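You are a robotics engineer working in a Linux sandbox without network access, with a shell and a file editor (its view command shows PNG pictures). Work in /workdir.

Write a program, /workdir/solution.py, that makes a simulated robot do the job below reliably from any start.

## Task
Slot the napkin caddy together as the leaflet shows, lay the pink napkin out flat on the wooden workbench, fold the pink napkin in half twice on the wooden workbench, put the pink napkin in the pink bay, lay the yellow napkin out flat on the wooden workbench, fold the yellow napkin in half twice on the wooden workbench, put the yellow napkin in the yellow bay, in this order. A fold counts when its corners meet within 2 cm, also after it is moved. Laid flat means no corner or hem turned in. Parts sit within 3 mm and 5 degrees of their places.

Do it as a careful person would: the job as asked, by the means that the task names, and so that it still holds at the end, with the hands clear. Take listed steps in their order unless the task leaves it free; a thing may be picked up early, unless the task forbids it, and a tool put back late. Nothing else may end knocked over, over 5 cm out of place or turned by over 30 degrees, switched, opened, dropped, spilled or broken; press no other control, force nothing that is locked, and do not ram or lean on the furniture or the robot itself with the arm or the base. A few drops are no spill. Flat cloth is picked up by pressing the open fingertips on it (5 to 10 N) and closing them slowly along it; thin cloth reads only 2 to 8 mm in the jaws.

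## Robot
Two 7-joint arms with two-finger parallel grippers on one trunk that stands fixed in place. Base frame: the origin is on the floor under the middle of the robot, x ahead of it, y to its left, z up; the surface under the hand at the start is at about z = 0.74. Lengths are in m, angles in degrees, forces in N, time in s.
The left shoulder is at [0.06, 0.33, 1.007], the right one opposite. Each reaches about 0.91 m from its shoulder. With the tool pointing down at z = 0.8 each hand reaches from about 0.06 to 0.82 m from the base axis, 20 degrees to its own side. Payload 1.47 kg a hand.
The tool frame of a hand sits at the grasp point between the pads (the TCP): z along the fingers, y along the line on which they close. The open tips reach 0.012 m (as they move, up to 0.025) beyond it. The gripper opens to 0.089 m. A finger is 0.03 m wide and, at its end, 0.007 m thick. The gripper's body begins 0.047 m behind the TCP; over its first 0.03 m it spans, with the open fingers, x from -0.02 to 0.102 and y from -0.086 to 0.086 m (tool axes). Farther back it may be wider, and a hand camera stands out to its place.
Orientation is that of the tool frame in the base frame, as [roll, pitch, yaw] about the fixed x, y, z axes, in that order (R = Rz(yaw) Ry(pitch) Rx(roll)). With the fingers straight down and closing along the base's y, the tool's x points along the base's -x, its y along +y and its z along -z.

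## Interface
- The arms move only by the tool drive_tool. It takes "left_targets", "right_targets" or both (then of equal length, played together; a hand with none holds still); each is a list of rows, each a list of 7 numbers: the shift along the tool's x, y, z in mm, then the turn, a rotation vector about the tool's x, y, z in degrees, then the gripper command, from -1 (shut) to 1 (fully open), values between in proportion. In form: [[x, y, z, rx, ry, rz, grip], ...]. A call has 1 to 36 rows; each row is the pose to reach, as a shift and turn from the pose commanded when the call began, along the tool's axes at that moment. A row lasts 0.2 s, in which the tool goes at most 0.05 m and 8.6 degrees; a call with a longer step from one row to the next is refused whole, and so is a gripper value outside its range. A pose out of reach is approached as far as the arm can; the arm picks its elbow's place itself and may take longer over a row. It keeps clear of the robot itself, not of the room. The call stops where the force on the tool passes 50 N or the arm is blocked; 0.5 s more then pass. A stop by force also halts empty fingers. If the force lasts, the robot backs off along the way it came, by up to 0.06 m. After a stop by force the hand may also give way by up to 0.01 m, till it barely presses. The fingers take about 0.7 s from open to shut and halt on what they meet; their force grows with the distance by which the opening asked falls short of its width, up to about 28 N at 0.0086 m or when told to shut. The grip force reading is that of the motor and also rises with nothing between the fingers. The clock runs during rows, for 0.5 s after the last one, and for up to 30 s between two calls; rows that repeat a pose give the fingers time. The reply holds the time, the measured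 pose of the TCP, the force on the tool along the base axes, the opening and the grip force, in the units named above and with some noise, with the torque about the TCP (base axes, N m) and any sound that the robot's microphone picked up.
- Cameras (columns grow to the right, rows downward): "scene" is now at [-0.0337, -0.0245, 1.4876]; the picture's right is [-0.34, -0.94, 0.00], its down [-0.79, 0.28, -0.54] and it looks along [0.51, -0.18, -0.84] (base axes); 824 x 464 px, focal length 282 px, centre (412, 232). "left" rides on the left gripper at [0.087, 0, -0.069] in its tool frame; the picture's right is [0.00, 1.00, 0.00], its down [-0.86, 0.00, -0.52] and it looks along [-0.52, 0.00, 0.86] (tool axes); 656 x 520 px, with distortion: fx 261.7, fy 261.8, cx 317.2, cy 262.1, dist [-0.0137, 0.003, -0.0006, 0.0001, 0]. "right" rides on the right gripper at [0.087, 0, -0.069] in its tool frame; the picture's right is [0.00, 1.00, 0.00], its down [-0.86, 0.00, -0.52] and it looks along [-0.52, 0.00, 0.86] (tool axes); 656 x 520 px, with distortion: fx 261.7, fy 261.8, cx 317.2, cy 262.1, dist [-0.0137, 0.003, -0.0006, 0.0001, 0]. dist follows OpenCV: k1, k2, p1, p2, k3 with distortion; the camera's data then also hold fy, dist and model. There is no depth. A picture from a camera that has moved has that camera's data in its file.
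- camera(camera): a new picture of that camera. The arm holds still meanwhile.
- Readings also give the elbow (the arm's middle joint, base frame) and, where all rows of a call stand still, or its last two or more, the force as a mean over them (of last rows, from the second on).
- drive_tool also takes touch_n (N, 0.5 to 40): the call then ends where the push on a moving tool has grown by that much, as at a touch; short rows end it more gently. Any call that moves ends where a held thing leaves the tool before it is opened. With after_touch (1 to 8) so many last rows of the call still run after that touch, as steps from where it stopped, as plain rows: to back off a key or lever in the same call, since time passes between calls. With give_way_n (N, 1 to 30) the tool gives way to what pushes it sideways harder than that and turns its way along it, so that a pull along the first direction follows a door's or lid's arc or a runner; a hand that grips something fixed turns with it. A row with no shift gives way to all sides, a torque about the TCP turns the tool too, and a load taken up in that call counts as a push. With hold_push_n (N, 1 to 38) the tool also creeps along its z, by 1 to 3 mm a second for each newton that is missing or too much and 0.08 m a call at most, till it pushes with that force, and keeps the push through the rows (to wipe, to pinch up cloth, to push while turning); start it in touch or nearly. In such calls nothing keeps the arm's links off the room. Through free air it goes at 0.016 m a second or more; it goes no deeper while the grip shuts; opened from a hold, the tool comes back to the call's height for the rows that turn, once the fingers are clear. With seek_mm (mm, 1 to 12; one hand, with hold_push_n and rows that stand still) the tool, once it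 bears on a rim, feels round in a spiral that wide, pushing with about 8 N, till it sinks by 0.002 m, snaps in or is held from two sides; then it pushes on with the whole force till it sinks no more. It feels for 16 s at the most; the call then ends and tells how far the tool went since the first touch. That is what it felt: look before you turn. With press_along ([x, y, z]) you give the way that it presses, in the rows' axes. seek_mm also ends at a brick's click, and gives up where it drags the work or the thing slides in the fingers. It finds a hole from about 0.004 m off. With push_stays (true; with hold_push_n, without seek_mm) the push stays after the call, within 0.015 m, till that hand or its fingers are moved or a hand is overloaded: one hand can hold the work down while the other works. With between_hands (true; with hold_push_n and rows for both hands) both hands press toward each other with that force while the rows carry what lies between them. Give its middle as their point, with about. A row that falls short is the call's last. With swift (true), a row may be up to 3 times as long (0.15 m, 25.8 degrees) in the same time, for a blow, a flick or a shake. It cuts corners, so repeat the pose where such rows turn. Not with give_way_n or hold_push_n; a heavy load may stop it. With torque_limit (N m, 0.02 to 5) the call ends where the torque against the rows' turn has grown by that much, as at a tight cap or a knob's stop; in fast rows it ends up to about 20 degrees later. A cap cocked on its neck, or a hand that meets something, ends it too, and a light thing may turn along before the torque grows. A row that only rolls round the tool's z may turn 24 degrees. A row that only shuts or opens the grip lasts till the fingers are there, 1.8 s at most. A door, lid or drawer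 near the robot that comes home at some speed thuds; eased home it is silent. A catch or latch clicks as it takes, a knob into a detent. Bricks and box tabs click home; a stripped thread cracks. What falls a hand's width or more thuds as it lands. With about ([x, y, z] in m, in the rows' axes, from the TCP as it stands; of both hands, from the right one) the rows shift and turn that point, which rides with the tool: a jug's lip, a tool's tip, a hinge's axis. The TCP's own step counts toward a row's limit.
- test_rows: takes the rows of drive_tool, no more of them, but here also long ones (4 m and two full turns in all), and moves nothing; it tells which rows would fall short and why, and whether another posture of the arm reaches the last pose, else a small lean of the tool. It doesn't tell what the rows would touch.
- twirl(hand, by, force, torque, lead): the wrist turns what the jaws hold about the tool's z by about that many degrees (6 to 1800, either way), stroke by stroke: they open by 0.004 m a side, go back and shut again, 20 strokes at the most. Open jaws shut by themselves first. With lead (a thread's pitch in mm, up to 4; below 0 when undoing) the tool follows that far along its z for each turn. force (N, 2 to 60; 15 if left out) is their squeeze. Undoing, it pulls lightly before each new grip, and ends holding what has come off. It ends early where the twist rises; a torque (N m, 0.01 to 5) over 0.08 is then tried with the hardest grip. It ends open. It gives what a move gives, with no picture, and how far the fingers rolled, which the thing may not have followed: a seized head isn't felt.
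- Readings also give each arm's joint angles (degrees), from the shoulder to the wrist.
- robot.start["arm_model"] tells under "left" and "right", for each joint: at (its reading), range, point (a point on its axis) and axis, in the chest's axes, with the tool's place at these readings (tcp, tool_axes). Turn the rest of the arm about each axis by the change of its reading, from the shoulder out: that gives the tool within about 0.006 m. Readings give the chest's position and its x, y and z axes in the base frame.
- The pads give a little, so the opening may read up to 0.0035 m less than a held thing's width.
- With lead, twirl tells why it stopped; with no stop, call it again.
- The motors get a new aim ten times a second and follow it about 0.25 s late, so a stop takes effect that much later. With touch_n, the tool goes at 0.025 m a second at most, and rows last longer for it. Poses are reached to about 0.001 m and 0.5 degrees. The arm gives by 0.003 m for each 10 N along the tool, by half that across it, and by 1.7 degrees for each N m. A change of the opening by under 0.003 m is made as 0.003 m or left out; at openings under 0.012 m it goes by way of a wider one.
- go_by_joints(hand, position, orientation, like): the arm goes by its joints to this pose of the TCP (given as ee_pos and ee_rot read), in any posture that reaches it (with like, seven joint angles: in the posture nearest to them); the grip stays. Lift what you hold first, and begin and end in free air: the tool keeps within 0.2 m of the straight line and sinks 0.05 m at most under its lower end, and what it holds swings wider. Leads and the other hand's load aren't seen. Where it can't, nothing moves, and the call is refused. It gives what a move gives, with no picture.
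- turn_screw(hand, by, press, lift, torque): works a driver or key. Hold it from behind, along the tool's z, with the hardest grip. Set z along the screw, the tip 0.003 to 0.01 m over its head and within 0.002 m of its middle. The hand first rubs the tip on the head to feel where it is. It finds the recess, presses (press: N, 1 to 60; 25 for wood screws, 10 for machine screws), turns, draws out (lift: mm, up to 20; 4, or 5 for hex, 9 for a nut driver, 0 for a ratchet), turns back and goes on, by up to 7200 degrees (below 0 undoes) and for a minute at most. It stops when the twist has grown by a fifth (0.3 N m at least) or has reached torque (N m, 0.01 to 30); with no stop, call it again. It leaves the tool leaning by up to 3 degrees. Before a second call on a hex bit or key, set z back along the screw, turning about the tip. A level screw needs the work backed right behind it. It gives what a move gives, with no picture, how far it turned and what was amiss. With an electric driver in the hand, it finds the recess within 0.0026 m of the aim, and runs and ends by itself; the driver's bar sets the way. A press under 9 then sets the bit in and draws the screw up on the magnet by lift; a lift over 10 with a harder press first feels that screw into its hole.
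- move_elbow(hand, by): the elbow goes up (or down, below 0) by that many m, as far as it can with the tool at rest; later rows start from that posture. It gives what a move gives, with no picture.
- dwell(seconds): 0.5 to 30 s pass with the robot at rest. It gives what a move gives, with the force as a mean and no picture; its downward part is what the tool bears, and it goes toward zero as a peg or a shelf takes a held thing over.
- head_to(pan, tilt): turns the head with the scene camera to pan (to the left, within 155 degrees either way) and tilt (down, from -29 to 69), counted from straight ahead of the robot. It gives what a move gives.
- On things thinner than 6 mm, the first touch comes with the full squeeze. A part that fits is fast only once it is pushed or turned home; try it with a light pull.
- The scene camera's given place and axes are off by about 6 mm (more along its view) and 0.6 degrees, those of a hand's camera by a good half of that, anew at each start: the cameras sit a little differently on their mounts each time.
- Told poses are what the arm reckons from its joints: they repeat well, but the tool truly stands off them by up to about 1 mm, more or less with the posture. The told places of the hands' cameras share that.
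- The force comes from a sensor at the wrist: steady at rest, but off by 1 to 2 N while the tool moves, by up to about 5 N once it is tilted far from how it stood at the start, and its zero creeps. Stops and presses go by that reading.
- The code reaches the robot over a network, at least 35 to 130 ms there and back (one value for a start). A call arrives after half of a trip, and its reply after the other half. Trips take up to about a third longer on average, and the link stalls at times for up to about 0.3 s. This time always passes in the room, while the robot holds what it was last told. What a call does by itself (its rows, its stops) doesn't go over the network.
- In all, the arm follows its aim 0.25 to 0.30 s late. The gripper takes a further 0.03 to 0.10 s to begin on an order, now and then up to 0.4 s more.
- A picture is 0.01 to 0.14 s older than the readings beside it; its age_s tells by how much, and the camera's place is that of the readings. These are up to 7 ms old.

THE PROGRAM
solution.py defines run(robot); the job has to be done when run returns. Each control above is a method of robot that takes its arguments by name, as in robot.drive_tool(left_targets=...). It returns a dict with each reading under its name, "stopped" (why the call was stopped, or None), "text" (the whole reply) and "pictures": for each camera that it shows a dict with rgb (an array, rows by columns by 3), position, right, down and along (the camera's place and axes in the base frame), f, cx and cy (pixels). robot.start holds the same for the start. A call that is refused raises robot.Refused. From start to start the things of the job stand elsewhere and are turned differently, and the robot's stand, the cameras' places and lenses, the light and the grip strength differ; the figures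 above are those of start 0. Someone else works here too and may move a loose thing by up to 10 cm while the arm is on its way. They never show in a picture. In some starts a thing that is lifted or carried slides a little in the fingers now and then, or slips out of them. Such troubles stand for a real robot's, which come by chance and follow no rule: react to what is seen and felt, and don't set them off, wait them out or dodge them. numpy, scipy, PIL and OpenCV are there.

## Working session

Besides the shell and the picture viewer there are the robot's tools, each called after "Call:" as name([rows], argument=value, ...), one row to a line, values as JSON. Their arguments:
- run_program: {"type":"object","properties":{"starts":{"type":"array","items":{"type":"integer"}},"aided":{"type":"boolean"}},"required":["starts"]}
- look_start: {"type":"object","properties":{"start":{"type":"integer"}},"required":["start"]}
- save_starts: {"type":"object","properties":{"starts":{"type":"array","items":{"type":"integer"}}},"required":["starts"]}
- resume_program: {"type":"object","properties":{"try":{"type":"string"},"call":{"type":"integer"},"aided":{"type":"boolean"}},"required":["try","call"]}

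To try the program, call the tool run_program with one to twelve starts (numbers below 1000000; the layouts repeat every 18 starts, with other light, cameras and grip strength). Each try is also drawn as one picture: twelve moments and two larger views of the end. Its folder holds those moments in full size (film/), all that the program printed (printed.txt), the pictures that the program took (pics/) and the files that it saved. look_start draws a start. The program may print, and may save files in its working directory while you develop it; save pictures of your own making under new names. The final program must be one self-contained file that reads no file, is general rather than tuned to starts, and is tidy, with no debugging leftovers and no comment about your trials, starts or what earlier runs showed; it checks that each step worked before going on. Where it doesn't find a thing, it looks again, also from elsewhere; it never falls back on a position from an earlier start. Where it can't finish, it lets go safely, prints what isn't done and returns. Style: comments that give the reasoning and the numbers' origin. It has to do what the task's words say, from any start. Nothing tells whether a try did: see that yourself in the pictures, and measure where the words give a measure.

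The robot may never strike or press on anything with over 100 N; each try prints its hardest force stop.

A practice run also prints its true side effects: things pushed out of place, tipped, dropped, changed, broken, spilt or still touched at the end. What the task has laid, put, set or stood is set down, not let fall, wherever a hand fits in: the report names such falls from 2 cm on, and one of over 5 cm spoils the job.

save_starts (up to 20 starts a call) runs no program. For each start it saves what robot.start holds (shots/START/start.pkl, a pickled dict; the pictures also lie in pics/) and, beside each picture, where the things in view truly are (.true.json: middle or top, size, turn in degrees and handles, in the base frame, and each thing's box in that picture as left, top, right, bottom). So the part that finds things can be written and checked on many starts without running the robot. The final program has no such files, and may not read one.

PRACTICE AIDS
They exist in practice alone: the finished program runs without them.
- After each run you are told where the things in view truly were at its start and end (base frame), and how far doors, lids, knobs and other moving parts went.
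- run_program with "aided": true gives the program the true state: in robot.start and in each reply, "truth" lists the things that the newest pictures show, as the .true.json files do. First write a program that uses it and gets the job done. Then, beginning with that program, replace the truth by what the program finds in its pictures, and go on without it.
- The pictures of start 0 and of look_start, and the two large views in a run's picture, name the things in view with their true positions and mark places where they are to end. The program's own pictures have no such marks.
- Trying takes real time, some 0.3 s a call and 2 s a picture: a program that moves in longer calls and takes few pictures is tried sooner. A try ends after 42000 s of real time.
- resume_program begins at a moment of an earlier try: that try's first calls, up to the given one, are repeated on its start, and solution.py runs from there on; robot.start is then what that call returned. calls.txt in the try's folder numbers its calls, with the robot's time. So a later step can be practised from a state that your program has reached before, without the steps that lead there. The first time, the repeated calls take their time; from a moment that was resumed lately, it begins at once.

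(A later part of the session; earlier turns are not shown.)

```bash
cd /workdir/dev; cat p7_cloth.py
```

```text
CLOTH_Z = BENCH + 0.002
PRESSED_Z = BENCH + TIP_REACH + 0.001      # the TCP while the fingertips stand on the cloth
PINCH_GAP = 0.03
PINCH_DEPTH = PINCH_GAP - 0.002            # of cloth that ends up between the pads
PAR = {}


def off_caddy(worker):
    def allowed(places):
        local = np.abs((places - worker.caddy.xy) @ worker.caddy.axes[:2, :2])
        return (local[..., 0] > 0.19) | (local[..., 1] > 0.1)
    return allowed


def napkin_places(worker, colour):
    """Where a napkin may be: where it was left, else as the head sees it, else as the hands see it from high up."""
    if colour in worker.last_seen:
        yield worker.last_seen[colour]
    worker.park(*HANDS)
    views = itertools.chain([worker.view("scene")], (worker.look(h, xy, 0.5, wound(h, xy, 180)) for h, xy in NAPKIN_LOOKOUTS))
    for view in views:
        outline = napkin_outline(view, colour, BENCH_MIDDLE, BENCH_HALF + [0.05, 0.1], CLOTH_Z, off_caddy(worker), 0.003)
        if outline is not None:
            yield outline.middle


NAPKIN_LOOKOUTS = [("left", (0.4, 0.25)), ("left", (0.65, 0.25)), ("right", (0.45, -0.25))]


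def see_napkin(worker, colour, height=0.4):
    for xy in napkin_places(worker, colour):
        for extra in (0, 0.04, 0.1):
            hand = "left" if xy[1] > -0.25 else "right"
            view = worker.look(hand, xy, height + extra, wound(hand, xy, 180))
            outline = napkin_outline(view, colour, xy, 0.3, CLOTH_Z, off_caddy(worker))
            if outline is None:
                break
            xy = worker.last_seen[colour] = outline.middle
            if outline.whole:
                state(colour, 'seen area %.3f' % (outline.area / NAPKIN ** 2))
                return outline
    raise Failed("the " + colour + " napkin was not found")


class Space:
    """A stretch of bare bench along its near edge: the edge's x, the x at which it ends, the y of its middle."""

    def __init__(self, edge, end, y):
        self.edge, self.end, self.y = edge, end, y
        self.depth = end - edge
        self.far_hem = min(edge + NAPKIN + 0.015, end - 0.018)
        self.middle = np.array([self.far_hem - NAPKIN / 2, y])


def find_space(worker, top, colours):
    """The deepest stretch in which only napkins of these colours lie, and that both hands can work on."""
    masks = colour_masks(top.rgb, top.wood)
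    free = np.any([masks[c] & off_caddy(worker)(top.grid) for c in colours] + [masks["wood"]], 0) & top.seen
    free = ndimage.binary_closing(free, iterations=3)
    xs, ys = top.grid[:, 0, 0], top.grid[0, :, 1]
    options = []
    for y in ys[::5]:
        runs, count = ndimage.label(free[:, np.abs(ys - y) < NAPKIN / 2 + 0.02].mean(1) > 0.97)
        if count == 0:
            continue
        run = xs[runs == np.bincount(runs)[1:].argmax() + 1]
        space = Space(run[0], run[-1] - 0.012, y)       # a tray's wooden rim passes for bench
        poses = [(h, pose((x, y + side * 0.11), z, side * 270, 0, 0, 0)) for h, side in zip(HANDS, (1, -1))
                 for x, z in ((space.edge - 0.03, 0.93), (space.edge + 0.03, PRESSED_Z), (space.far_hem, PRESSED_Z))]
        if all(reachable(h, q) and clear_of_caddy(worker, q) for h, q in poses):
            options.append((min(space.depth, 0.285) - 0.02 * abs(y - worker.caddy.xy[1] - 0.36), len(options), space))
    return max(options)[2] if options else None


def clear_of_caddy(worker, q):
    """The gripper's body reaches 0.102 to the camera's side; low down it must stay off the caddy."""
    body = q[:2] + box(-0.04, 0, 0.075, 0.06) @ turn_z(q[3])[:2, :2].T
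    return q[2] > 0.87 or off_caddy(worker)(body).all()


def make_space(worker, colour):
    """Finds room to spread a napkin; the other one is laid farther back if it is in the way."""
    second = "yellow" if colour == "pink" else "pink"
    for attempt in range(4):
        xy = np.array([0.4, worker.caddy.xy[1] + 0.36])
        top = TopView(worker.look("left", xy, 0.5, 180), xy, np.array([0.3, 0.4]), BENCH, 0.002)
        space, best = find_space(worker, top, [colour]), find_space(worker, top, [colour, second])
        log('SPACE', space and vars(space), best and vars(best))
        if best is None or best.depth < NAPKIN:
            break
        if space is not None and (space.depth > min(best.depth, 0.285) - 0.004 or attempt == 3 and space.depth > NAPKIN):
            return space
        outline = see_napkin(worker, second)
        place, normal = outline.hem(outline.points[:, 0].argmin())
        yaw = wound("left", place, heading(normal) + 90, 180)
        if pinch(worker, {"left": (place, normal, yaw)}):
            back = np.array([best.edge + 0.4, place[1] + 0.03])
            worker.go("left", pose((place + back) / 2, 0.86), pose(back, 0.81), step=0.03)
        let_go(worker, ["left"])
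    raise Failed("there is no room on the bench to spread the " + colour + " napkin")


def pinch(worker, spots, gap=PINCH_GAP, layers=1):
    """Each hand takes a loop of cloth at its {hand: (place on the edge, outward normal, yaw)}. The outer
    finger starts beside the cloth and sweeps in while the inner one stays, so that nothing is dragged."""
    worker.park(*(h for h in HANDS if h not in spots))
    order = sorted(spots, key=lambda h: h in worker.parked)
    starts = {h: pose(spots[h][0] - (gap / 2 - 0.002) * spots[h][1], 0.80, spots[h][2], 0, 0, gap) for h in order}
    worker.travel(starts)
    worker.move({h: [pose(z=PRESSED_Z + 0.002 * layers)] for h in spots}, step=0.02)
    gaps = [gap, gap, *np.linspace(gap, 0.013, 3)[1:], 0, 0]
    worker.move({h: [pose(starts[h][:2] - (gap - g) / 2 * spots[h][1], gap=g) for g in gaps] for h in spots}, hold_push_n=6)
    log('PINCH', [worker.opening(h) for h in spots])
    return all(worker.opening(h) > 0.0015 for h in spots)


def let_go(worker, hands):
    worker.still({h: [0.05] for h in hands})
    worker.move({h: [pose(z=max(worker.aim[h][2], 0.88))] for h in hands})


def lay_by_corner(worker, outline, space, chance):
    """Hangs the napkin by its likeliest corner, so that it falls open, and draws it out along the bench."""
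    options = []
    for corner in outline.corners():
        for hand, way in itertools.product(HANDS, (1, -1)):
            yaw = wound(hand, corner["tip"], heading(corner["out"]) + 90, 180)
            q = pose(corner["tip"], PRESSED_Z, yaw, 0, 0, 0)
            turn = wrap(90 * way - heading(corner["out"]))
            end = pose(space.middle + [0.01, way * 0.13], 0.785, yaw + turn, 0, 0, 0)
            begin = pose(end[:2] - [0, way * 0.4], 1.12, yaw + turn, 0, 0, 0)
            if all(reachable(hand, p) and clear_of_caddy(worker, p) for p in (q, begin, end)) and corner["tip"][0] > space.edge + 0.01:
                score = corner_score(corner) + 4 * np.linalg.norm(corner["tip"] - outline.middle) - abs(turn) / 500
                options.append((score + chance.normal(0, 0.1) + 0.1 * (hand == "left"), len(options), hand, corner, yaw, begin, end))
    if not options:
        raise Failed("no hand reaches the napkin")
    _, _, hand, corner, yaw, begin, end = max(options)
    log('ONE', hand, corner['tip'], corner['angle'], corner['skew'], yaw, end[3] - yaw)
    if pinch(worker, {hand: (corner["tip"], corner["out"], yaw)}, 0.036):
        def on_way(share, z):
            return pose(begin[:2] + share * (end[:2] - begin[:2]), z)
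        worker.go(hand, pose(outline.middle, 0.97), pose(z=1.12), begin, step=0.045)
        worker.go(hand, on_way(0.3, 1.06), on_way(0.55, 0.96), on_way(0.8, 0.85), end, step=0.04)
    let_go(worker, [hand])
    return space.middle


def corner_score(corner, leg=None):
    """1 for a right angle whose legs run as hems do, at 45 degrees to the dots; less for other bends."""
    sharp = np.clip((135 - corner["angle"]) / 35, 0, 1)
    hems = np.exp(-(np.array(corner["skew"]) / 16) ** 2)
    return sharp * (0.2 + 0.4 * (hems.mean() if leg is None else hems[leg]) + 0.4 * hems.prod() * (corner["angle"] > 65))


def spot_beside(outline, corner, way):
    """The first place along the edge from a corner where the inner finger would stand on the cloth."""
    for along in range(16, 70, 3):
        place, normal = outline.hem(corner["index"] + way * along, 11)
        finger = place - (PINCH_DEPTH + 0.003) * normal + np.linspace(-0.012, 0.012, 7)[:, None] * [-normal[1], normal[0]]
        if outline.top.sample(outline.mask, finger).mean() > 0.7:
            break
    return place, normal


def hands_apart(poses):
    """True if neither the grippers with their cameras nor a gripper and the other arm come too close."""
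    share = np.linspace(0, 1, 12)[:, None]
    body = {h: q[:2] - 0.087 * share * direction(q[3]) for h, q in poses.items()}
    arm = {h: SHOULDER[h] + share * (q[:2] - SHOULDER[h]) for h, q in poses.items()}
    return all(cKDTree(body[h]).query(body[other(h)])[0].min() > 0.1 and cKDTree(arm[h]).query(poses[other(h)][:2])[0] > 0.125
               for h in HANDS)


def abreast(middle, z, width, yaws, turn=0.0):
    """Both hands side by side, the left one on the left; turned as a pair by an angle."""
    return {h: pose(middle + side * width / 2 * direction(90 + turn), z, yaws[h] + turn, 0, 0, 0) for h, side in zip(HANDS, (1, -1))}


def pair_plans(worker, space, ends):
    """The ways in which the hands can take two places and bring them abreast, each with a cost."""
    for (left, right), flips in itertools.product((ends, ends[::-1]), itertools.product((90, -90), repeat=2)):
        turn, width = wrap(heading(left[0] - right[0]) - 90), np.linalg.norm(left[0] - right[0])
        spots = {h: (*end, wound(h, end[0], heading(end[1]) + flip)) for h, end, flip in zip(HANDS, (left, right), flips)}
        yaws = {h: spots[h][2] - turn - wrap(spots[h][2] - turn - 90, 180) for h in HANDS}
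        stages = [{h: pose(spots[h][0], PRESSED_Z, spots[h][2], 0, 0, 0) for h in HANDS},
                  abreast(np.array([space.edge - 0.03, space.y]), 0.93, width, yaws),
                  abreast(np.array([space.far_hem, space.y]), 0.785, width, yaws)]
        if abs(turn) < 125 and all(hands_apart(s) and all(reachable(h, s[h]) and clear_of_caddy(worker, s[h]) for h in HANDS) for s in stages):
            inward = (wrap(yaws["left"]) > 0) + (wrap(yaws["right"]) < 0)
            yield abs(turn) / 400 + 0.1 * inward, spots, yaws, turn


def best_pair(worker, outline, space, chance):
    """Two bends of the outline that are most like the ends of one hem, and how to take them."""
    options = []
    for a, b in itertools.permutations(outline.corners(), 2):
        length = np.linalg.norm(a["tip"] - b["tip"])
        way_round = 0.001 * ((b["index"] - a["index"]) % len(outline.points))
        ends = spot_beside(outline, a, 1), spot_beside(outline, b, -1)
        if not 0.15 < length < 0.32 or way_round > 1.3 * length or min(end[0][0] for end in ends) < space.edge + 0.004:
            continue
        score = corner_score(a, 1) + corner_score(b, 0) + 0.6 * np.exp(-((length - 0.245) / 0.02) ** 2) - (way_round / length - 1)
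        for cost, *plan in pair_plans(worker, space, ends):
            options.append((score - cost + chance.normal(0, 0.05), len(options), score, plan))
    return max(options)[2:] if options else (0, None)


def lay_by_pair(worker, outline, space, spots, yaws, turn):
    """Hangs the napkin between both hands in front of the bench and draws it in over the edge, which
    sweeps the lower hem out. Lowered onto the bench instead, that hem would roll under."""
    log('TWO', spots, yaws, turn, 'FLIP' if direction(heading(spots['left'][1]) - turn)[0] < 0 else 'STRAIGHT')
    if pinch(worker, spots):
        places = [worker.aim[h][:2] for h in HANDS]
        middle, width = (places[0] + places[1]) / 2, np.linalg.norm(places[0] - places[1]) - 0.004
        over = np.array([space.edge + 0.1, space.y])
        steps = int(abs(turn) / 15) + 1
        path = [abreast((middle + outline.middle) / 2, 0.88, width, yaws, turn), abreast(outline.middle, 1.05, width, yaws, turn)]
        path += [abreast(outline.middle + k / steps * (over - outline.middle), 1.05, width, yaws, turn * (1 - k / steps)) for k in range(1, steps + 1)]
        worker.move({h: [q[h] for q in path] for h in HANDS}, step=0.045)
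        wide = abreast(over, 1.05, 0.34, yaws)
        worker.move({h: [wide[h]] for h in HANDS}, step=0.004, touch_n=2)
        width = worker.at("left")[1] - worker.at("right")[1] - 0.005
        log('WIDTH', width)
        path = [abreast(np.array([x, space.y]), z, width, yaws) for x, z in (
            (space.edge - 0.03, 1.05), (space.edge - 0.03, 1.05), (space.edge - 0.03, 0.93), (space.edge + 0.03, 0.86),
            (space.edge + 0.12, 0.80), (space.far_hem - PINCH_DEPTH, PAR['rel']))]
        worker.move({h: [q[h] for q in path] for h in HANDS}, step=0.03)
        peek(worker, 'left')
    let_go(worker, HANDS)
    return space.middle


def flat_corners(outline):
    """The corners of a napkin that lies flat, or None."""
    corners, gaps = outline.rectangle()
    sides = np.linalg.norm(corners - np.roll(corners, 1, 0), axis=1)
    log('RECT', (sides * 1000).round(0), (gaps * 1000).round(0), round(outline.area / NAPKIN ** 2, 3))
    return corners if np.abs(sides - NAPKIN).max() < 0.008 and gaps.max() < 0.01 and outline.area > 0.96 * NAPKIN ** 2 else None


def lay_flat(worker, colour, space, chance):
    by_corner = False
    for _ in range(PAR['lays']):
        outline = see_napkin(worker, colour)
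        corners = flat_corners(outline)
        if corners is not None:
            return corners
        score, plan = best_pair(worker, outline, space, chance)
        log('PAIR', score)
        by_corner = plan is None or score < (0.3 if by_corner else 2.0 if outline.area < 0.42 * NAPKIN ** 2 else 0.9)
        worker.last_seen[colour] = lay_by_corner(worker, outline, space, chance) if by_corner else lay_by_pair(worker, outline, space, *plan)
    raise Failed("the " + colour + " napkin could not be laid flat")


def side_facing(corners, way):
    """Turns the list of corners so that the first two are the ends of the side that faces a way."""
    return np.roll(corners, -((corners + np.roll(corners, -1, 0)) @ way).argmax(), 0)


def fold_over(worker, spots, targets, layers):
    if pinch(worker, spots, layers=layers):
        arch = ((0.12, 0.45), (0.28, 0.85), (0.5, 1), (0.72, 0.85), (0.9, 0.5))
        starts = {h: worker.aim[h][:2] for h in spots}
        worker.move({h: [*(pose(starts[h] + t * (targets[h] - starts[h]), PRESSED_Z + PAR['arch'] * up) for t, up in arch),
                         pose(targets[h], PRESSED_Z + PAR['drop'])] for h in spots}, step=0.025)
        for h in spots:
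            peek(worker, h)
    let_go(worker, list(spots))


def first_fold(worker, corners):
    far_right, far_left, near_left, near_right = side_facing(corners, [1, 0])
    along = unit(far_left - far_right)
    out = np.array([along[1], -along[0]])
    spots = {"left": (far_left - 0.016 * along, out, heading(along) + 180), "right": (far_right + 0.016 * along, out, heading(along) - 360)}
    targets = {"left": near_left - 0.016 * along + PINCH_DEPTH * out, "right": near_right + 0.016 * along + PINCH_DEPTH * out}
    fold_over(worker, spots, targets, 1)


def second_fold(worker, corners):
    left_far, left_near, right_near, right_far = side_facing(corners, [0, 1])
    place, target = left_near + PAR['at'] * (left_far - left_near), right_near + PAR['at'] * (right_far - right_near)
    out = unit(place - target)
    fold_over(worker, {"left": (place, out, wound("left", place, heading(out) + 90, 180))}, {"left": target + PINCH_DEPTH * out}, 2)
```

```bash
cd /workdir/dev; cat xc.py exp9.py exp8.py exp4.py dbg.py build.sh b9.sh lib.py tools.py
```

```text
def C(colour='pink'):
    return np.array(TR(colour + ' napkin')['own_corners'])
def side(w, hand, xy, yaw, dist=0.04, pitch=-28, tag=''):
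    q = pose(np.asarray(xy[:2]) - dist * direction(yaw), 0.787, wound(hand, xy, yaw), pitch, 0, FULL_GAP)
    w.travel({hand: q}); v = w.view(hand); u = v.project([xy[0], xy[1], 0.748])
    im = cv2.resize(cv2.getRectSubPix(v.rgb, (200, 110), tuple(map(float, u)))[::-1, ::-1, ::-1], None, fx=3, fy=3, interpolation=cv2.INTER_CUBIC)
    cv2.putText(im, tag, (4, 20), 0, 0.6, (255, 0, 0), 2); cv2.imwrite('s%03d.png' % DBG['n'], im); state(DBG['colour'], tag)
def grab(w, hand, place, out, gap=0.03, inside=None, shut=0.0, force=6):
    inside = gap - 0.002 if inside is None else inside
    place = np.asarray(place[:2]); out = np.asarray(out, float); start = place - (inside - gap / 2) * out
    w.travel({hand: pose(start, 0.80, wound(hand, place, heading(out) + 90, 180), 0, 0, gap)})
    w.go(hand, pose(z=PRESSED_Z + 0.002), step=0.02)
    gaps = [gap, gap, *np.linspace(gap, 0.013, 3)[1:], shut, shut]
    w.move({hand: [pose(start - (gap - g) / 2 * out, gap=g) for g in gaps]}, hold_push_n=force)
    log('PINCH', w.opening(hand), w.reading[hand + '_grasp_force'])
def above(w, hand='left', xy=None, h=0.3, tag=''):
    xy = C(DBG['colour'])[:, :2].mean(0) if xy is None else xy
    w.travel({hand: look_pose(hand, xy, h, wound(hand, xy, 180))}); w.view(hand); state(DBG['colour'], tag)
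def iron(w, hand, place, out, inside=0.04, gap=0.07, force=3):
    yaw = wound(hand, place, heading(out) + 90, 180); start = np.asarray(place[:2]) - inside * out
    w.travel({hand: pose(start, 0.80, yaw, 0, 0, 0.013)})
    w.go(hand, pose(z=PRESSED_Z + 0.002), step=0.02)
    gaps = [0.013, 0.013, *np.linspace(0.013, gap, 7)[1:]]
    w.move({hand: [pose(start + (g - 0.013) / 2 * out, gap=g) for g in gaps]}, hold_push_n=force)
    w.go(hand, pose(z=0.86))
def tips(g): return np.interp(g,(0,0.02,0.04,0.06,0.089),(0.0247,0.0257,0.0242,0.0214,0.0122))
def ridge_pinch(w, spots, gap=0.03, force=6, layers=1, lean=0):
    w.park(*(h for h in HANDS if h not in spots))
    if len(spots) == 2:
        m = np.mean([p for p, y in spots.values()], 0)
        w.travel({h: pose(m + 0.13 * unit(p - m), 0.85, y, lean, 0, gap) for h, (p, y) in spots.items()})
    w.travel({h: pose(p, 0.80, y, lean, 0, gap) for h, (p, y) in spots.items()})
    z = PRESSED_Z + 0.002 * layers - 0.025
    w.move({h: [pose(z=z + tips(gap))] for h in spots}, step=0.02)
    gaps = [gap, gap, *np.linspace(gap, 0.013, int(gap / 0.01 + 0.5))[1:], 0, 0]
    w.move({h: [pose(z=z + tips(max(g, 0.02) if g < gap else g), gap=g) for g in gaps] for h in spots}, **({'hold_push_n': force} if force else {}))
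    log('PINCH', [w.opening(h) for h in spots])

def twist(w, hand, at, yaw, by, to, force=4):
    w.park(other(hand)); w.travel({hand: pose(at, 0.80, yaw, 0, 0, FULL_GAP)})
    w.go(hand, pose(z=BENCH + 0.004 + tips(FULL_GAP) + 0.001), step=0.02)
    w.go(hand, pose(), pose(), pose(), pose(to, yaw=yaw + by), hold_push_n=force, turn=6)
    w.go(hand, pose(z=0.86))
def fold2(w, edge, gap=0.06, width=0.112, force=6, off=0.0, endz=0.778, slack=0.002, roll=0):
    c = C()[:, :2]; far = c[c[:, 0].argsort()[2:]].mean(0); near = c[c[:, 0].argsort()[:2]].mean(0)
    turn = heading(far - near); mid = (far + near) / 2 - 0.063 * direction(turn + 90) + [off, 0]
    yaws = {'left': 270, 'right': -270}; s = abreast(mid, 0.8, width, yaws, turn)
    ridge_pinch(w, {h: (s[h][:2], s[h][3]) for h in HANDS}, gap=gap, layers=2, lean=-2, force=force); peek(w, 'left')
    width = np.linalg.norm(w.at('left')[:2] - w.at('right')[:2]) - slack
    def path(*ps, turn=0, **k): w.move({h: [abreast(np.array([x, mid[1]]), z, width, yaws, turn)[h] + [0, 0, 0, 0, -2, 0, 0] for x, z in ps] for h in HANDS}, **k)
    path((mid[0], 0.90), turn=turn, step=0.025)
    path(*[(edge - 0.035, 0.90)] * 5, (edge - 0.035, 0.82), (edge - 0.035, 0.82), (edge + 0.02, 0.80), (edge + 0.07, max(endz, 0.787)), (edge + 0.15, endz), step=0.025); peek(w, 'left')
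    if roll:
        w.move({h: [pose(w.aim[h][:2] + [0.025 * np.sin(np.radians(roll)), 0], endz - 0.025 * (1 - np.cos(np.radians(roll))), roll=roll * sg)] for h, sg in zip(HANDS, (1, -1))}, turn=4); log('PINCH axes', tool_axes(w.aim['left'])[:, 2], tool_axes(w.aim['right'])[:, 2]); peek(w, 'left')
    let_go(w, HANDS); w.move({h: [abreast(np.array([edge + 0.15, mid[1]]), 0.93, 0.26, yaws)[h]] for h in HANDS}); w.park('right'); above(w, tag='FOLD2')
    return np.array([edge + 0.15, mid[1]])
def relay(w, edge, base, dy=0.0, gap=0.045, back=0.004):
    # base: where the jaws were at release
    inner = base - [back, -dy]
    w.travel({'left': pose(inner + [gap / 2, 0], 0.80, 270, 0, 0, gap)})
    z = BENCH + 0.006
    w.go('left', pose(z=z + tips(gap) + 0.002), step=0.02)
    gaps = [gap, gap, *np.linspace(gap, 0.013, 4)[1:], 0, 0]
    w.move({'left': [pose(inner + [g / 2, 0], gap=g) for g in gaps]}, hold_push_n=5); log('PINCH', w.opening('left')); peek(w, 'left')
    w.go('left', pose(z=0.90), step=0.025); peek(w, 'scene')
    w.go('left', *[pose((x, inner[1]), z) for x, z in ((edge - 0.03, 0.9), (edge - 0.03, 0.83), (edge + 0.02, 0.80), (edge + 0.07, 0.787), (edge + 0.14, 0.778))], step=0.025)
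    let_go(w, ['left']); above(w, tag='MOVED')
def tip_pose(xyz, yaw, roll, gap, pitch=0):
    q = pose(xyz, xyz[2], yaw, pitch, roll, gap); q[:3] -= 0.025 * tool_axes(q)[:, 2]; return q
def strip_frame(way):
    # middle, unit along (toward way), unit toward tube; from the truth
    c = C()[:, :2]; o = (c @ way).argsort(); a = c[o[2:]].mean(0); b = c[o[:2]].mean(0); along = unit(a - b)
    n = np.array([along[1], -along[0]]); n *= np.sign((np.array(TR('pink napkin')['centre'][:2]) - a) @ n)
    return (a + b) / 2 + 0.063 * n, along, n, a, b
def fold2c(w, ye, tilt=70, end=-25, high=0.05, drop=0.012, across=0.0, short=0.003):
    mid, along, n, a, b = strip_frame([0, 1]); yaw = 90 + heading(along)
    depth = a[1] - ye - 0.004; log('PINCH depth', depth); g = a + (0.063 + across) * n - depth * along; t = b + (0.063 + across) * n + depth * along
    up = np.array([*(-np.cos(np.radians(tilt)) * along), np.sin(np.radians(tilt))]); out = np.array([*along, 0]); G = np.array([*g, 0.741])
    def low(p, gap): return tip_pose(p + gap / 2 * up, yaw, -tilt, gap)
    back = low(G + 0.05 * out - [0, 0, 0.03], 0.06)
    w.travel({'left': pose(back, 0.9, *back[3:])}); w.go('left', back); w.go('left', low(G - [0, 0, 0.03], 0.06), low(G, 0.06), step=0.015); peek(w, 'left')
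    w.go('left', *[low(G, gp) for gp in (0.045, 0.03, 0.014, 0, 0)]); log('PINCH', w.opening('left')); peek(w, 'left')
    R = np.linalg.norm(t - g) / 2; m = (g + t) / 2
    P = [(10, 1, 0.05), (30, 0.97, 0.15), (55, 0.93, 0.3), (90, 0.85, 0.55), (120, 0.85, 0.8), (145, 0.9, 1), (160, 0.93, 1)]
    w.go('left', *[tip_pose([*(m + R * k * np.cos(np.radians(an)) * along), 0.742 + R * k * np.sin(np.radians(an))], yaw, -(tilt + r * (end - tilt)), 0) for an, k, r in P], step=0.02, turn=6); peek(w, 'left')
    w.go('left', tip_pose([*(t + short * along), 0.744 + drop], yaw, -end, 0), step=0.01); peek(w, 'left')
    q = w.aim['left'].copy(); ax = tool_axes(q); y = ax[:, 1] * np.sign(ax[2, 1])
    rows = []
    for gp in (0.014, 0.03):
        r = q.copy(); r[6] = gp; r[2] += gp / 2 * y[2]; rows.append(r)
    r = r.copy(); r[:2] -= 0.02 * along; r[2] += 0.005; rows.append(r); r = r.copy(); r[:2] -= 0.02 * along; r[2] += 0.08; rows.append(r)
    w.go('left', *rows, step=0.01); above(w, tag='FOLD2')
ARC = [(10, 1), (30, 0.97), (55, 0.93), (90, 0.85), (120, 0.85), (145, 0.9), (160, 0.93)]
def flat_frame():
    c = np.array(TR('pink napkin')['own_corners'])[:, :2]; o = c[:, 0].argsort(); near = c[o[:2]]; far = c[o[2:]]
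    near = near[near[:, 1].argsort()[::-1]]; far = far[far[:, 1].argsort()[::-1]]
    along = unit(near[0] - near[1]); out = np.array([along[1], -along[0]])
    return near, far, along, out
def iron2(w, spots, out, inside=0.04, gap=0.07, force=3):
    starts = {h: np.asarray(p) - inside * out for h, (p, y) in spots.items()}
    w.park(*(h for h in HANDS if h not in spots))
    w.travel({h: pose(starts[h], 0.80, spots[h][1], 0, 0, 0.013) for h in spots})
    w.move({h: [pose(z=PRESSED_Z + 0.002)] for h in spots}, step=0.02)
    gaps = [0.013, 0.013, *np.linspace(0.013, gap, 7)[1:]]
    w.move({h: [pose(starts[h] + (g - 0.013) / 2 * out, gap=g) for g in gaps] for h in spots}, hold_push_n=force)
    w.move({h: [pose(z=0.83)] for h in spots})
def fold1v(w, tipz=0.0035, drop=0.010, short=0.002, end=0):
    near, far, along, out = flat_frame(); S = 0.2555; cell = S / 20; turn = heading(along) - 90
    yaws = {'left': 270 + turn, 'right': -270 + turn}; sg = {'left': 1, 'right': -1}
    mid = {h: near[i] - sg[h] * 0.02 * along + S / 2 * out for i, h in enumerate(HANDS)}; R = S / 2 - cell
    w.travel({h: pose(mid[h] + (R + 0.003) * out, 0.80, yaws[h], 0, 0, 0.03) for h in HANDS})
    w.move({h: [pose(z=BENCH + tipz + 0.0255)] * 2 for h in HANDS}, step=0.02); peek(w, 'left')
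    w.move({h: [pose(mid[h] + R * out, gap=0)] for h in HANDS}); log('PINCH', [w.opening(h) for h in HANDS]); peek(w, 'left')
    w.move({h: [tip_pose([*(mid[h] + R * k * np.cos(np.radians(a)) * out), 0.742 + R * k * np.sin(np.radians(a))], yaws[h], sg[h] * end * a / 160, 0) for a, k in ARC]
            + [tip_pose([*(mid[h] - (R - short) * out), 0.742 + drop], yaws[h], sg[h] * end, 0)] for h in HANDS}, step=0.02); peek(w, 'left')
    w.still({h: [0.04] for h in HANDS}); w.move({h: [pose(z=0.86)] for h in HANDS}); w.park('right'); above(w, tag='FOLD1')
def carry(w, hand, place, out, gap=0.05, force=6):
    grab(w, hand, place, out, gap=gap, force=force); peek(w, hand)
    w.go(hand, pose(w.aim[hand][:2] - 0.02 * out, 0.81), pose(w.aim[hand][:2] - 0.06 * out, 0.86), pose(z=0.92), step=0.025); peek(w, 'scene')
def scoop(w, hand, at, out, yaw, tilt, deep=0.021, gap=0.07):
    # at: point 4 mm off the bench's edge; out: away from the bench
    O = np.array([*out, 0.0]); G = np.array([*at, 0.741]); up = -np.cos(np.radians(tilt)) * O + [0, 0, np.sin(np.radians(tilt))]
    roll = tilt * np.sign(direction(yaw - 90) @ -O[:2])
    def low(p, g):
        q = pose(p, p[2], yaw, 0, roll, g); q[:3] += g / 2 * up - tips(g) * tool_axes(q)[:, 2]; return q
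    back = low(G + 0.02 * O - [0, 0, deep], gap)
    w.travel({hand: pose(back, 0.88, *back[3:])}); w.go(hand, back, step=0.03); w.go(hand, low(G - [0, 0, deep], gap), step=0.01); peek(w, hand)
    w.go(hand, low(G + [0, 0, 0.003], gap), step=0.008); peek(w, hand)
    w.go(hand, *[low(G + [0, 0, 0.003], g) for g in (0.055, 0.04, 0.027, 0.014, 0, 0)]); log('PINCH', w.opening(hand)); peek(w, hand)
    return roll
V=1
def run(robot):
    robot=Spy(robot); w=Worker(robot); DBG['colour']='pink'; w.parked={'right'}; w.caddy=Frame.level((0.523,-0.24),0.748,0); edge=0.308; ye=0.459
    w.go('left',pose(z=0.9,pitch=0)); c=C()[:,:2].mean(0); mid=c+[0.062,0.062]
    twist(w,'left',mid,270,-90,[edge-0.022+0.062,0.05]); above(w,tag='SLID'); c=C()[:,:2].mean(0)
    w.park('left'); tilt={1:35,2:25}[V]
    roll=scoop(w,'right',[edge-0.004,c[1]-0.05],np.array([-1.,0]),-90,tilt,gap={1:0.07,2:0.085}[V])
    y=w.aim['right'][1]
    w.go('right',*[tip_pose([x,y,z],-90,r*roll,0) for x,z,r in ((edge+0.01,0.78,1),(edge+0.04,0.83,.5),(edge+0.08,0.88,0),(edge+0.08,0.9,0))],step=0.025); peek(w,'right'); peek(w,'scene')
    w.go('right',tip_pose([0.44,-0.06,0.9],0,0,0),step=0.025); peek(w,'right')
    w.go('right',*[tip_pose([0.44,yy,z],0,r,0) for yy,z,r in ((-0.11,0.85,0),(-0.17,0.815,-10),(-0.23,0.785,-20),(-0.285,0.762,-20))],step=0.025); peek(w,'right')
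    w.go('right',pose(gap=0.014),pose(gap=0.028),pose(z=0.86),step=0.02); above(w,'right',tag='MOVED')
def run(robot):
    robot=Spy(robot); w=Worker(robot); chance=np.random.default_rng(int(robot.start['pictures']['scene']['f']*1000)); DBG['colour']=colour='pink'
    PAR.update(lays=7,rel=chance.choice([0.778,0.79]),arch=chance.choice([0.06,0.085]),drop=chance.choice([0.012,0.022]),at=chance.choice([0.35,0.5])); log('PAR',PAR)
    try:
        calibrate_cameras(w); space=make_space(w,colour)
        c=lay_flat(w,colour,space,chance); first_fold(w,c)
        o=see_napkin(w,colour,0.3); flat_corners(o); second_fold(w,o.rectangle()[0])
        o=see_napkin(w,colour,0.3); flat_corners(o)
    except Failed as e: print('FAILED',e)
def run(robot):
    robot=Spy(robot); w=Worker(robot)
    try: calibrate_cameras(w); assemble(w)
    except Failed as e: print('FAILED',e)
    w.park(*HANDS); w.view('scene')

# ---- development only ----
import pickle, time, json
np.set_printoptions(precision=4, suppress=True, linewidth=200)
_LOG = open('log.txt', 'a')
_T0 = time.time()
DBG = {'n': 0, 'truth': None, 'sim': 0, 'calls': 0, 'all': {}}
def log(*a):
    print('[%5.0f %6.1f c%d]' % (time.time() - _T0, DBG['sim'], DBG['calls']), *a, file=_LOG); _LOG.flush()
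def TR(name):
    return (TRS(name) or [None])[0]
def TRS(name):
    return DBG['all'].get(name, [])
def _note(tr):
    DBG['truth'] = tr
    for n in {t['name'] for t in tr or []}: DBG['all'][n] = [t for t in tr if t['name'] == n]
class Spy:
    def __init__(s, r):
        s._r = r; s.start = r.start; s.Refused = r.Refused; _note(r.start.get('truth')); s.last = r.start
    def __getattr__(s, name):
        f = getattr(s._r, name)
        def g(**kw):
            out = f(**kw); DBG['calls'] += 1
            if 'truth' in out: _note(out['truth'])
            if 'time_s' in out: DBG['sim'] = out['time_s']; s.last = out
            if name == 'camera':
                DBG['n'] += 1
                p = dict(out['pictures'][kw['camera']]); rgb = p.pop('rgb')
                nm = 'v%03d' % DBG['n']
                cv2.imwrite(nm + '.png', rgb[:, :, ::-1])
                pickle.dump({'cam': p, 'name': kw['camera'], 'truth': out.get('truth'), 'state': {k: v for k, v in s.last.items() if k not in ('pictures', 'truth', 'text')}}, open(nm + '.pkl', 'wb'))
                log('   pic', nm, kw['camera'])
            elif name in ('drive_tool', 'go_by_joints'):
                hs = [h for h in HANDS if h + '_targets' in kw or kw.get('hand') == h]
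                log('  ', {k: v for k, v in kw.items() if 'targets' not in k} or '', *['%s%s%s F%s o%.4f j7=%.0f' % (h[0], out[h + '_ee_pos'], out[h + '_ee_rot'], out.get(h + '_mean force', out[h + '_contact_force']), out[h + '_opening'], out[h + '_joint angles'][6]) for h in hs], out['stopped'] or '', *[l for l in out['text'].split('\n') if ':' not in l or 'sound' in l or 'short' in l])
            return out
        return g
def state(colour, tag=''):
    T = TR(colour + ' napkin'); fresh = any(t['name'] == colour + ' napkin' for t in DBG['truth'] or [])
    if T:
        c = np.array(T['own_corners']); d = [int(1000 * np.linalg.norm(c[i] - c[j])) for i, j in ((0, 1), (1, 2), (2, 3), (3, 0), (0, 2), (1, 3))]
        log('STATE', tag, 'open', T['lies_open'], 'top', T['top_z'], 'd', d, c.tolist(), '' if fresh else 'STALE')
def peek(worker, cam):
    worker.view(cam); state(DBG['colour'], 'peek')
#!/bin/sh
# build.sh files... : concatenates dev parts into solution.py
cd /workdir/dev && cat "$@" > ../solution.py && python3 -m py_compile ../solution.py && rm -rf ../__pycache__
#!/bin/sh
cd /workdir; [ -n "$1" ] && sed -i "s/^V=.*/V=$1/" dev/exp9.py
dev/build.sh p1_core.py p2_camera.py p3_hands.py p4_shapes.py p5_assembly.py p6_outline.py p7_cloth.py dbg.py xc.py exp9.py
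__name__='x'; exec(open('/workdir/dev/t1.py').read()); log=lambda *a:None; state=peek=log
for p in ('p5_assembly','p6_outline','p7_cloth'): exec(open(f'/workdir/dev/{p}.py').read())
class W: pass
import pickle,glob,sys,os,re
exec(open('/workdir/dev/p1_core.py').read()); exec(open('/workdir/dev/p2_camera.py').read())
np.set_printoptions(precision=4, suppress=True, linewidth=200)
def load(f):
    d=pickle.load(open(f[:-4]+'.pkl','rb')); p=dict(d['cam']); p['rgb']=cv2.imread(f[:-4]+'.png')[:,:,::-1].copy(); d['pic']=p; d['view']=View(p,d['name']); return d
def thing(d,n):
    for t in d['truth'] or []:
        if t['name']==n: return t
def top(v,c,half,px,z=0.741):
    g=(np.arange(px)-px/2+0.5)*2*half/px
    X,Y=np.meshgrid(c[0]-g,c[1]-g,indexing='ij')
    uv=v.project(np.stack([X,Y,np.full_like(X,z)],-1)).astype(np.float32)
    return cv2.remap(v.rgb,uv[...,0],uv[...,1],cv2.INTER_LINEAR), lambda p:(int(px/2-(p[1]-c[1])*px/2/half),int(px/2-(p[0]-c[0])*px/2/half))
def grid(rows,out):
    w=max(sum(i.shape[1] for i in r) for r in rows if r)
    R=[np.hstack(r) for r in rows if r]
    cv2.imwrite(out,np.vstack([cv2.copyMakeBorder(r,0,2,0,w-r.shape[1],0) for r in R])[:,:,::-1])
```

```bash
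cd /workdir/dev; cat p4_shapes.py
```

```text
# Sizes of the caddy's parts and trays, measured on close pictures. Each thing's frame lies in the
# middle of its underside, with x along its length; the base's x points from the pink bay to the yellow.
BASE_Z = BENCH + 0.008      # top of the base, on which the parts end up
TRAY_Z = BENCH + 0.006      # floors of the trays
BAY_X = 0.0835              # bay middles, dowels and holes lie this far from the middle
SIDE_Y = 0.087              # a side's middle plane, from the base's axis
DOWEL_HEIGHT = 0.022        # where a dowel's tip has its full width
END_X = 0.167               # the end grooves
BOARD_PITCH = 0.06          # spacing of the boards in their tray

# Weights of red, green and blue that make a thing brighter than what lies round it.
CONTRAST = {"pink": (1, -1, 0), "yellow": (0.5, 0.5, -1), "white": (0, 0.5, 0.5), "grey": (-1, 0, 1),
            "teal": (-1, 1, 0), "wood on grey": (1, 0, -1), "wood on pink": (-1, 2, -1)}


def box(x, y, half_x, half_y):
    return np.array([x, y]) + np.array([[-1, -1], [1, -1], [1, 1], [-1, 1]]) * [half_x, half_y]


def edge(corners, height, contrast, spacing=0.004, closed=True):
    """Rows of (point, tangent, contrast weights) along a line that has the thing on its left."""
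    ends = np.roll(corners, -1, 0) if closed else corners[1:]
    rows = []
    for a, b in zip(corners, ends):
        count = max(1, int(np.linalg.norm(b - a) / spacing))
        for t in (np.arange(count) + 1) / (count + 1):
            x, y = a + t * (b - a)
            rows.append([x, y, height(x) if callable(height) else height, *unit(b - a), 0, *CONTRAST[contrast]])
    return np.array(rows)


class Shape:
    """How a thing looks from above: coloured patches to search for, and edges to measure by."""

    def __init__(self, name, z, edges, patches=(), top=0.0, height=0.0, thickness=0.0):
        self.name, self.z, self.edges = name, z, np.vstack(edges)
        self.patches, self.top = patches, top
        self.height, self.thickness = height, thickness


def side_shape():
    """A side with its grooves toward +y: 362 x 12 x 32 mm, grooves 9 x 7 mm, holes of 6.8 mm."""
    inner = [[x + dx, y] for x in (END_X, 0, -END_X) for dx, y in ((0.0045, 0.006), (0.0045, -0.001), (-0.0045, -0.001), (-0.0045, 0.006))]
    outline = np.array([[-0.181, -0.006], [0.181, -0.006], [0.181, 0.006], *inner, [-0.181, 0.006]])
    holes = [[x, 0] + 0.00345 * direction(np.arange(360, 0, -22.5)).T for x in (-BAY_X, BAY_X)]
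    grooves = [edge(np.array(inner[k:k + 4]), 0.032, "white", 0.0015, closed=False) for k in (0, 4, 8)]
    patches = [(("white",), box(0, 0, 0.18, 0.005), 1.0), (("white",), box(0, 0.022, 0.17, 0.005), -0.3),
               (("white",), box(0, -0.022, 0.17, 0.005), -0.3),
               (("white",), box(0.195, 0, 0.01, 0.005), -0.2), (("white",), box(-0.195, 0, 0.01, 0.005), -0.2),
               (("pink", "yellow"), box(0, 0, 0.17, 0.02), -2.0)]
    return Shape("side", TRAY_Z, [edge(outline, 0.032, "white"), *grooves, *(edge(h, 0.032, "white") for h in holes)],
                 patches, top=0.032, height=0.032, thickness=0.012)


def board_shape(name, height, contrast, in_tray=False):
    """A board of 175 x 8 mm whose top is an elliptic arch that drops by 24 mm to the ends.
    In the tray its ends are lost against the rim, so the floor's edges stand in for them."""
    def arch(x):
        return height - 0.024 * (1 - np.sqrt(max(1 - (x / 0.0875) ** 2, 0)))

    def both(start, stop, *style):
        return [edge(np.array([start, stop]) * s, *style, closed=False) for s in (1, -1)]
    faces = both([-0.082, -0.004], [0.082, -0.004], arch, contrast, 0.003)
    if in_tray:
        ends = both([0.094, -0.022], [0.094, 0.022], 0, "grey", 0.003)
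    else:
        ends = both([0.0875, -0.003], [0.0875, 0.003], height - 0.024, contrast, 0.0006)
    patches = [(("teal",), box(0, 0, 0.08, 0.02), 1.0)]         # only the divider is ever searched for by itself
    return Shape(name, TRAY_Z, faces + ends, patches, 0.05, height, 0.008)


BASE = Shape("caddy", BASE_Z,
             [edge(box(-BAY_X, 0, 0.078, 0.081), 0, "pink"), edge(box(BAY_X, 0, 0.078, 0.081), 0, "yellow")],
             [(("pink",), box(-BAY_X, 0, 0.076, 0.079), 0.5), (("yellow",), box(BAY_X, 0, 0.076, 0.079), 0.5),
              (("pink", "yellow"), box(0, 0.095, 0.17, 0.01), -0.2), (("pink", "yellow"), box(0, -0.095, 0.17, 0.01), -0.2)])
SIDE = side_shape()
DIVIDER = board_shape("divider", 0.1, "teal", in_tray=True)
END_BOARD = board_shape("end board", 0.06, "wood on grey", in_tray=True)
# The tray's x runs from the first end board to the divider; the boards stand across it.
BOARD_TRAY = Shape("board tray", TRAY_Z,
                   [edge(box(0, 0, 0.084, 0.094), 0, "grey")],
                   [(("grey", "teal"), box(0, 0, 0.082, 0.094), 0.8), (("teal",), box(0.072, 0, 0.012, 0.085), 0.4),
                    (("grey",), box(-0.095, 0, 0.01, 0.1), -0.3), (("grey", "teal"), box(-0.02, 0.107, 0.07, 0.01), -0.3),
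                    (("grey", "teal"), box(-0.02, -0.107, 0.07, 0.01), -0.3)])


def search(view, shape, centre, half, cell=0.004):
    """Slides and turns a shape's patches over a top view. Returns the best level frame and its score."""
    top = TopView(view, centre, half, shape.z + shape.top, cell)
    masks = colour_masks(top.rgb, top.wood)
    layers = [(np.any([masks[c] for c in colours], 0) & top.seen).astype(np.float32) for colours, _, _ in shape.patches]
    size = int(0.22 / cell)

    def best_at(yaw):
        score = 0
        for layer, (_, corners, weight) in zip(layers, shape.patches):
            kernel = np.zeros((2 * size + 1, 2 * size + 1), np.uint8)
            cells = corners @ turn_z(yaw)[:2, :2].T / cell + size
            cv2.fillPoly(kernel, [np.round(cells[:, ::-1] * 16).astype(np.int32)], 1, shift=4)
            score = score + weight * cv2.filter2D(layer, -1, kernel.astype(np.float32) / kernel.sum(), borderType=cv2.BORDER_CONSTANT)
        where = np.unravel_index(score.argmax(), score.shape)
        return score[where], yaw, top.place(where)

    rough = max(map(best_at, np.arange(-180, 180, 6.0)), key=lambda found: found[0])
    score, yaw, xy = max(map(best_at, rough[1] + np.arange(-4, 4.5, 1.0)), key=lambda found: found[0])
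    return Frame.level(xy, shape.z, yaw), score


def edge_hits(view, shape, frame, reach):
    """Looks across each of a shape's edge points, within reach (m), for the sharpest fall in contrast.
    Returns the points that have one, the pixels where it is, and the edge's normals there."""
    points = frame.out(shape.edges[:, :3])
    pixels = view.project(points)
    along = view.project(points + 0.001 * shape.edges[:, 3:6] @ frame.axes.T) - pixels
    normals = along[:, ::-1] * [-1, 1] / (np.linalg.norm(along, axis=1, keepdims=True) + 1e-9)
    span = np.clip(reach * view.lens[0, 0] / np.linalg.norm(points - view.frame.origin, axis=1), 1.5, 29)
    steps = np.arange(-30, 30.1, 0.2)
    probe = (pixels[:, None] + steps[:, None] * normals[:, None]).astype(np.float32)
    profile = np.einsum("nsc,nc->ns", cv2.remap(view.smooth, probe[..., 0], probe[..., 1], cv2.INTER_CUBIC), shape.edges[:, 6:])
    steps, fall = steps[5:-5], profile[:, :-10] - profile[:, 10:]
    fall[np.abs(steps) > span[:, None]] = 0
    offset = steps[fall.argmax(1)]
    inside = (pixels > 3).all(1) & (pixels < [view.rgb.shape[1] - 4, min(view.rgb.shape[0] - 4, 460)]).all(1)
    good = inside & (fall.max(1) > 7) & (np.abs(offset) < span - 0.3)     # 7 grey levels: well above the grain
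    return shape.edges[good, :3], (pixels + offset[:, None] * normals)[good], normals[good]


def misses(view, frame, hits):
    points, pixels, normals = hits
    return ((view.project(frame.out(points)) - pixels) * normals).sum(1)


def fit(view, shape, frame, doubt=(20, 20, 0, 0, 0, 10), reaches=(0.008, 0.003, 0.0012)):
    """Settles a shape on its edges. doubt tells how far (mm, degrees) each of the frame's six freedoms
    may be off. Returns the frame and the edge points that lie within 0.8 px of the picture's."""
    doubt, change = np.array(doubt, float), np.zeros(6)
    for reach in reaches:
        hits = edge_hits(view, shape, frame.nudged(change * doubt), reach)

        def residual(change):
            return np.concatenate([misses(view, frame.nudged(change * doubt), hits), 0.5 * change])
        change = least_squares(residual, change, loss="cauchy", f_scale=max(0.4, 250 * reach), max_nfev=40).x
    frame = frame.nudged(change * doubt)
    return frame, hits[0][np.abs(misses(view, frame, hits)) < 0.8]


def calibrate(views, base):
    """Finds how each hand's camera really sits on its mount, from several pictures of the base.
    The mounts are off by about 4 mm and 0.4 degrees, each told pose by 0.4 mm and 0.05 degrees.
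    Returns the base, the mounts, and the most that any picture had to be shifted (mm)."""
    doubt = np.array([20, 20, 0.3, 0.03, 0.03, 10] + [4, 4, 5, 0.4, 0.4, 0.4] * 2 + [0.4, 0.4, 0.4, 0.05, 0.05, 0.05] * len(views))
    hits = []
    for view in views:
        own, _ = fit(view, BASE, base, (20, 20, 5, 1, 1, 10), (0.02, 0.008, 0.003))
        found = edge_hits(view, BASE, own, 0.0015)
        hits.append([part[np.abs(misses(view, own, found)) < 0.8] for part in found])

    def residual(change):
        values = (change * doubt).reshape(-1, 6)
        frame = base.nudged(values[0])
        for view, own in zip(views, values[3:]):
            view.frame = view.told.nudged(values[1 + HANDS.index(view.camera)]).nudged(own)
        # Edges are found to 0.2 px, but neighbouring points err alike: each counts as 0.5 px.
        return np.concatenate([misses(view, frame, h) / 0.5 for view, h in zip(views, hits)] + [change])

    values = (least_squares(residual, np.zeros(len(doubt)), max_nfev=15).x * doubt).reshape(-1, 6)
    strain = np.abs(values[3:, :3]).max() if min(len(h[0]) for h in hits) > 100 else np.inf
    return base.nudged(values[0]), dict(zip(HANDS, values[1:3])), strain
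```

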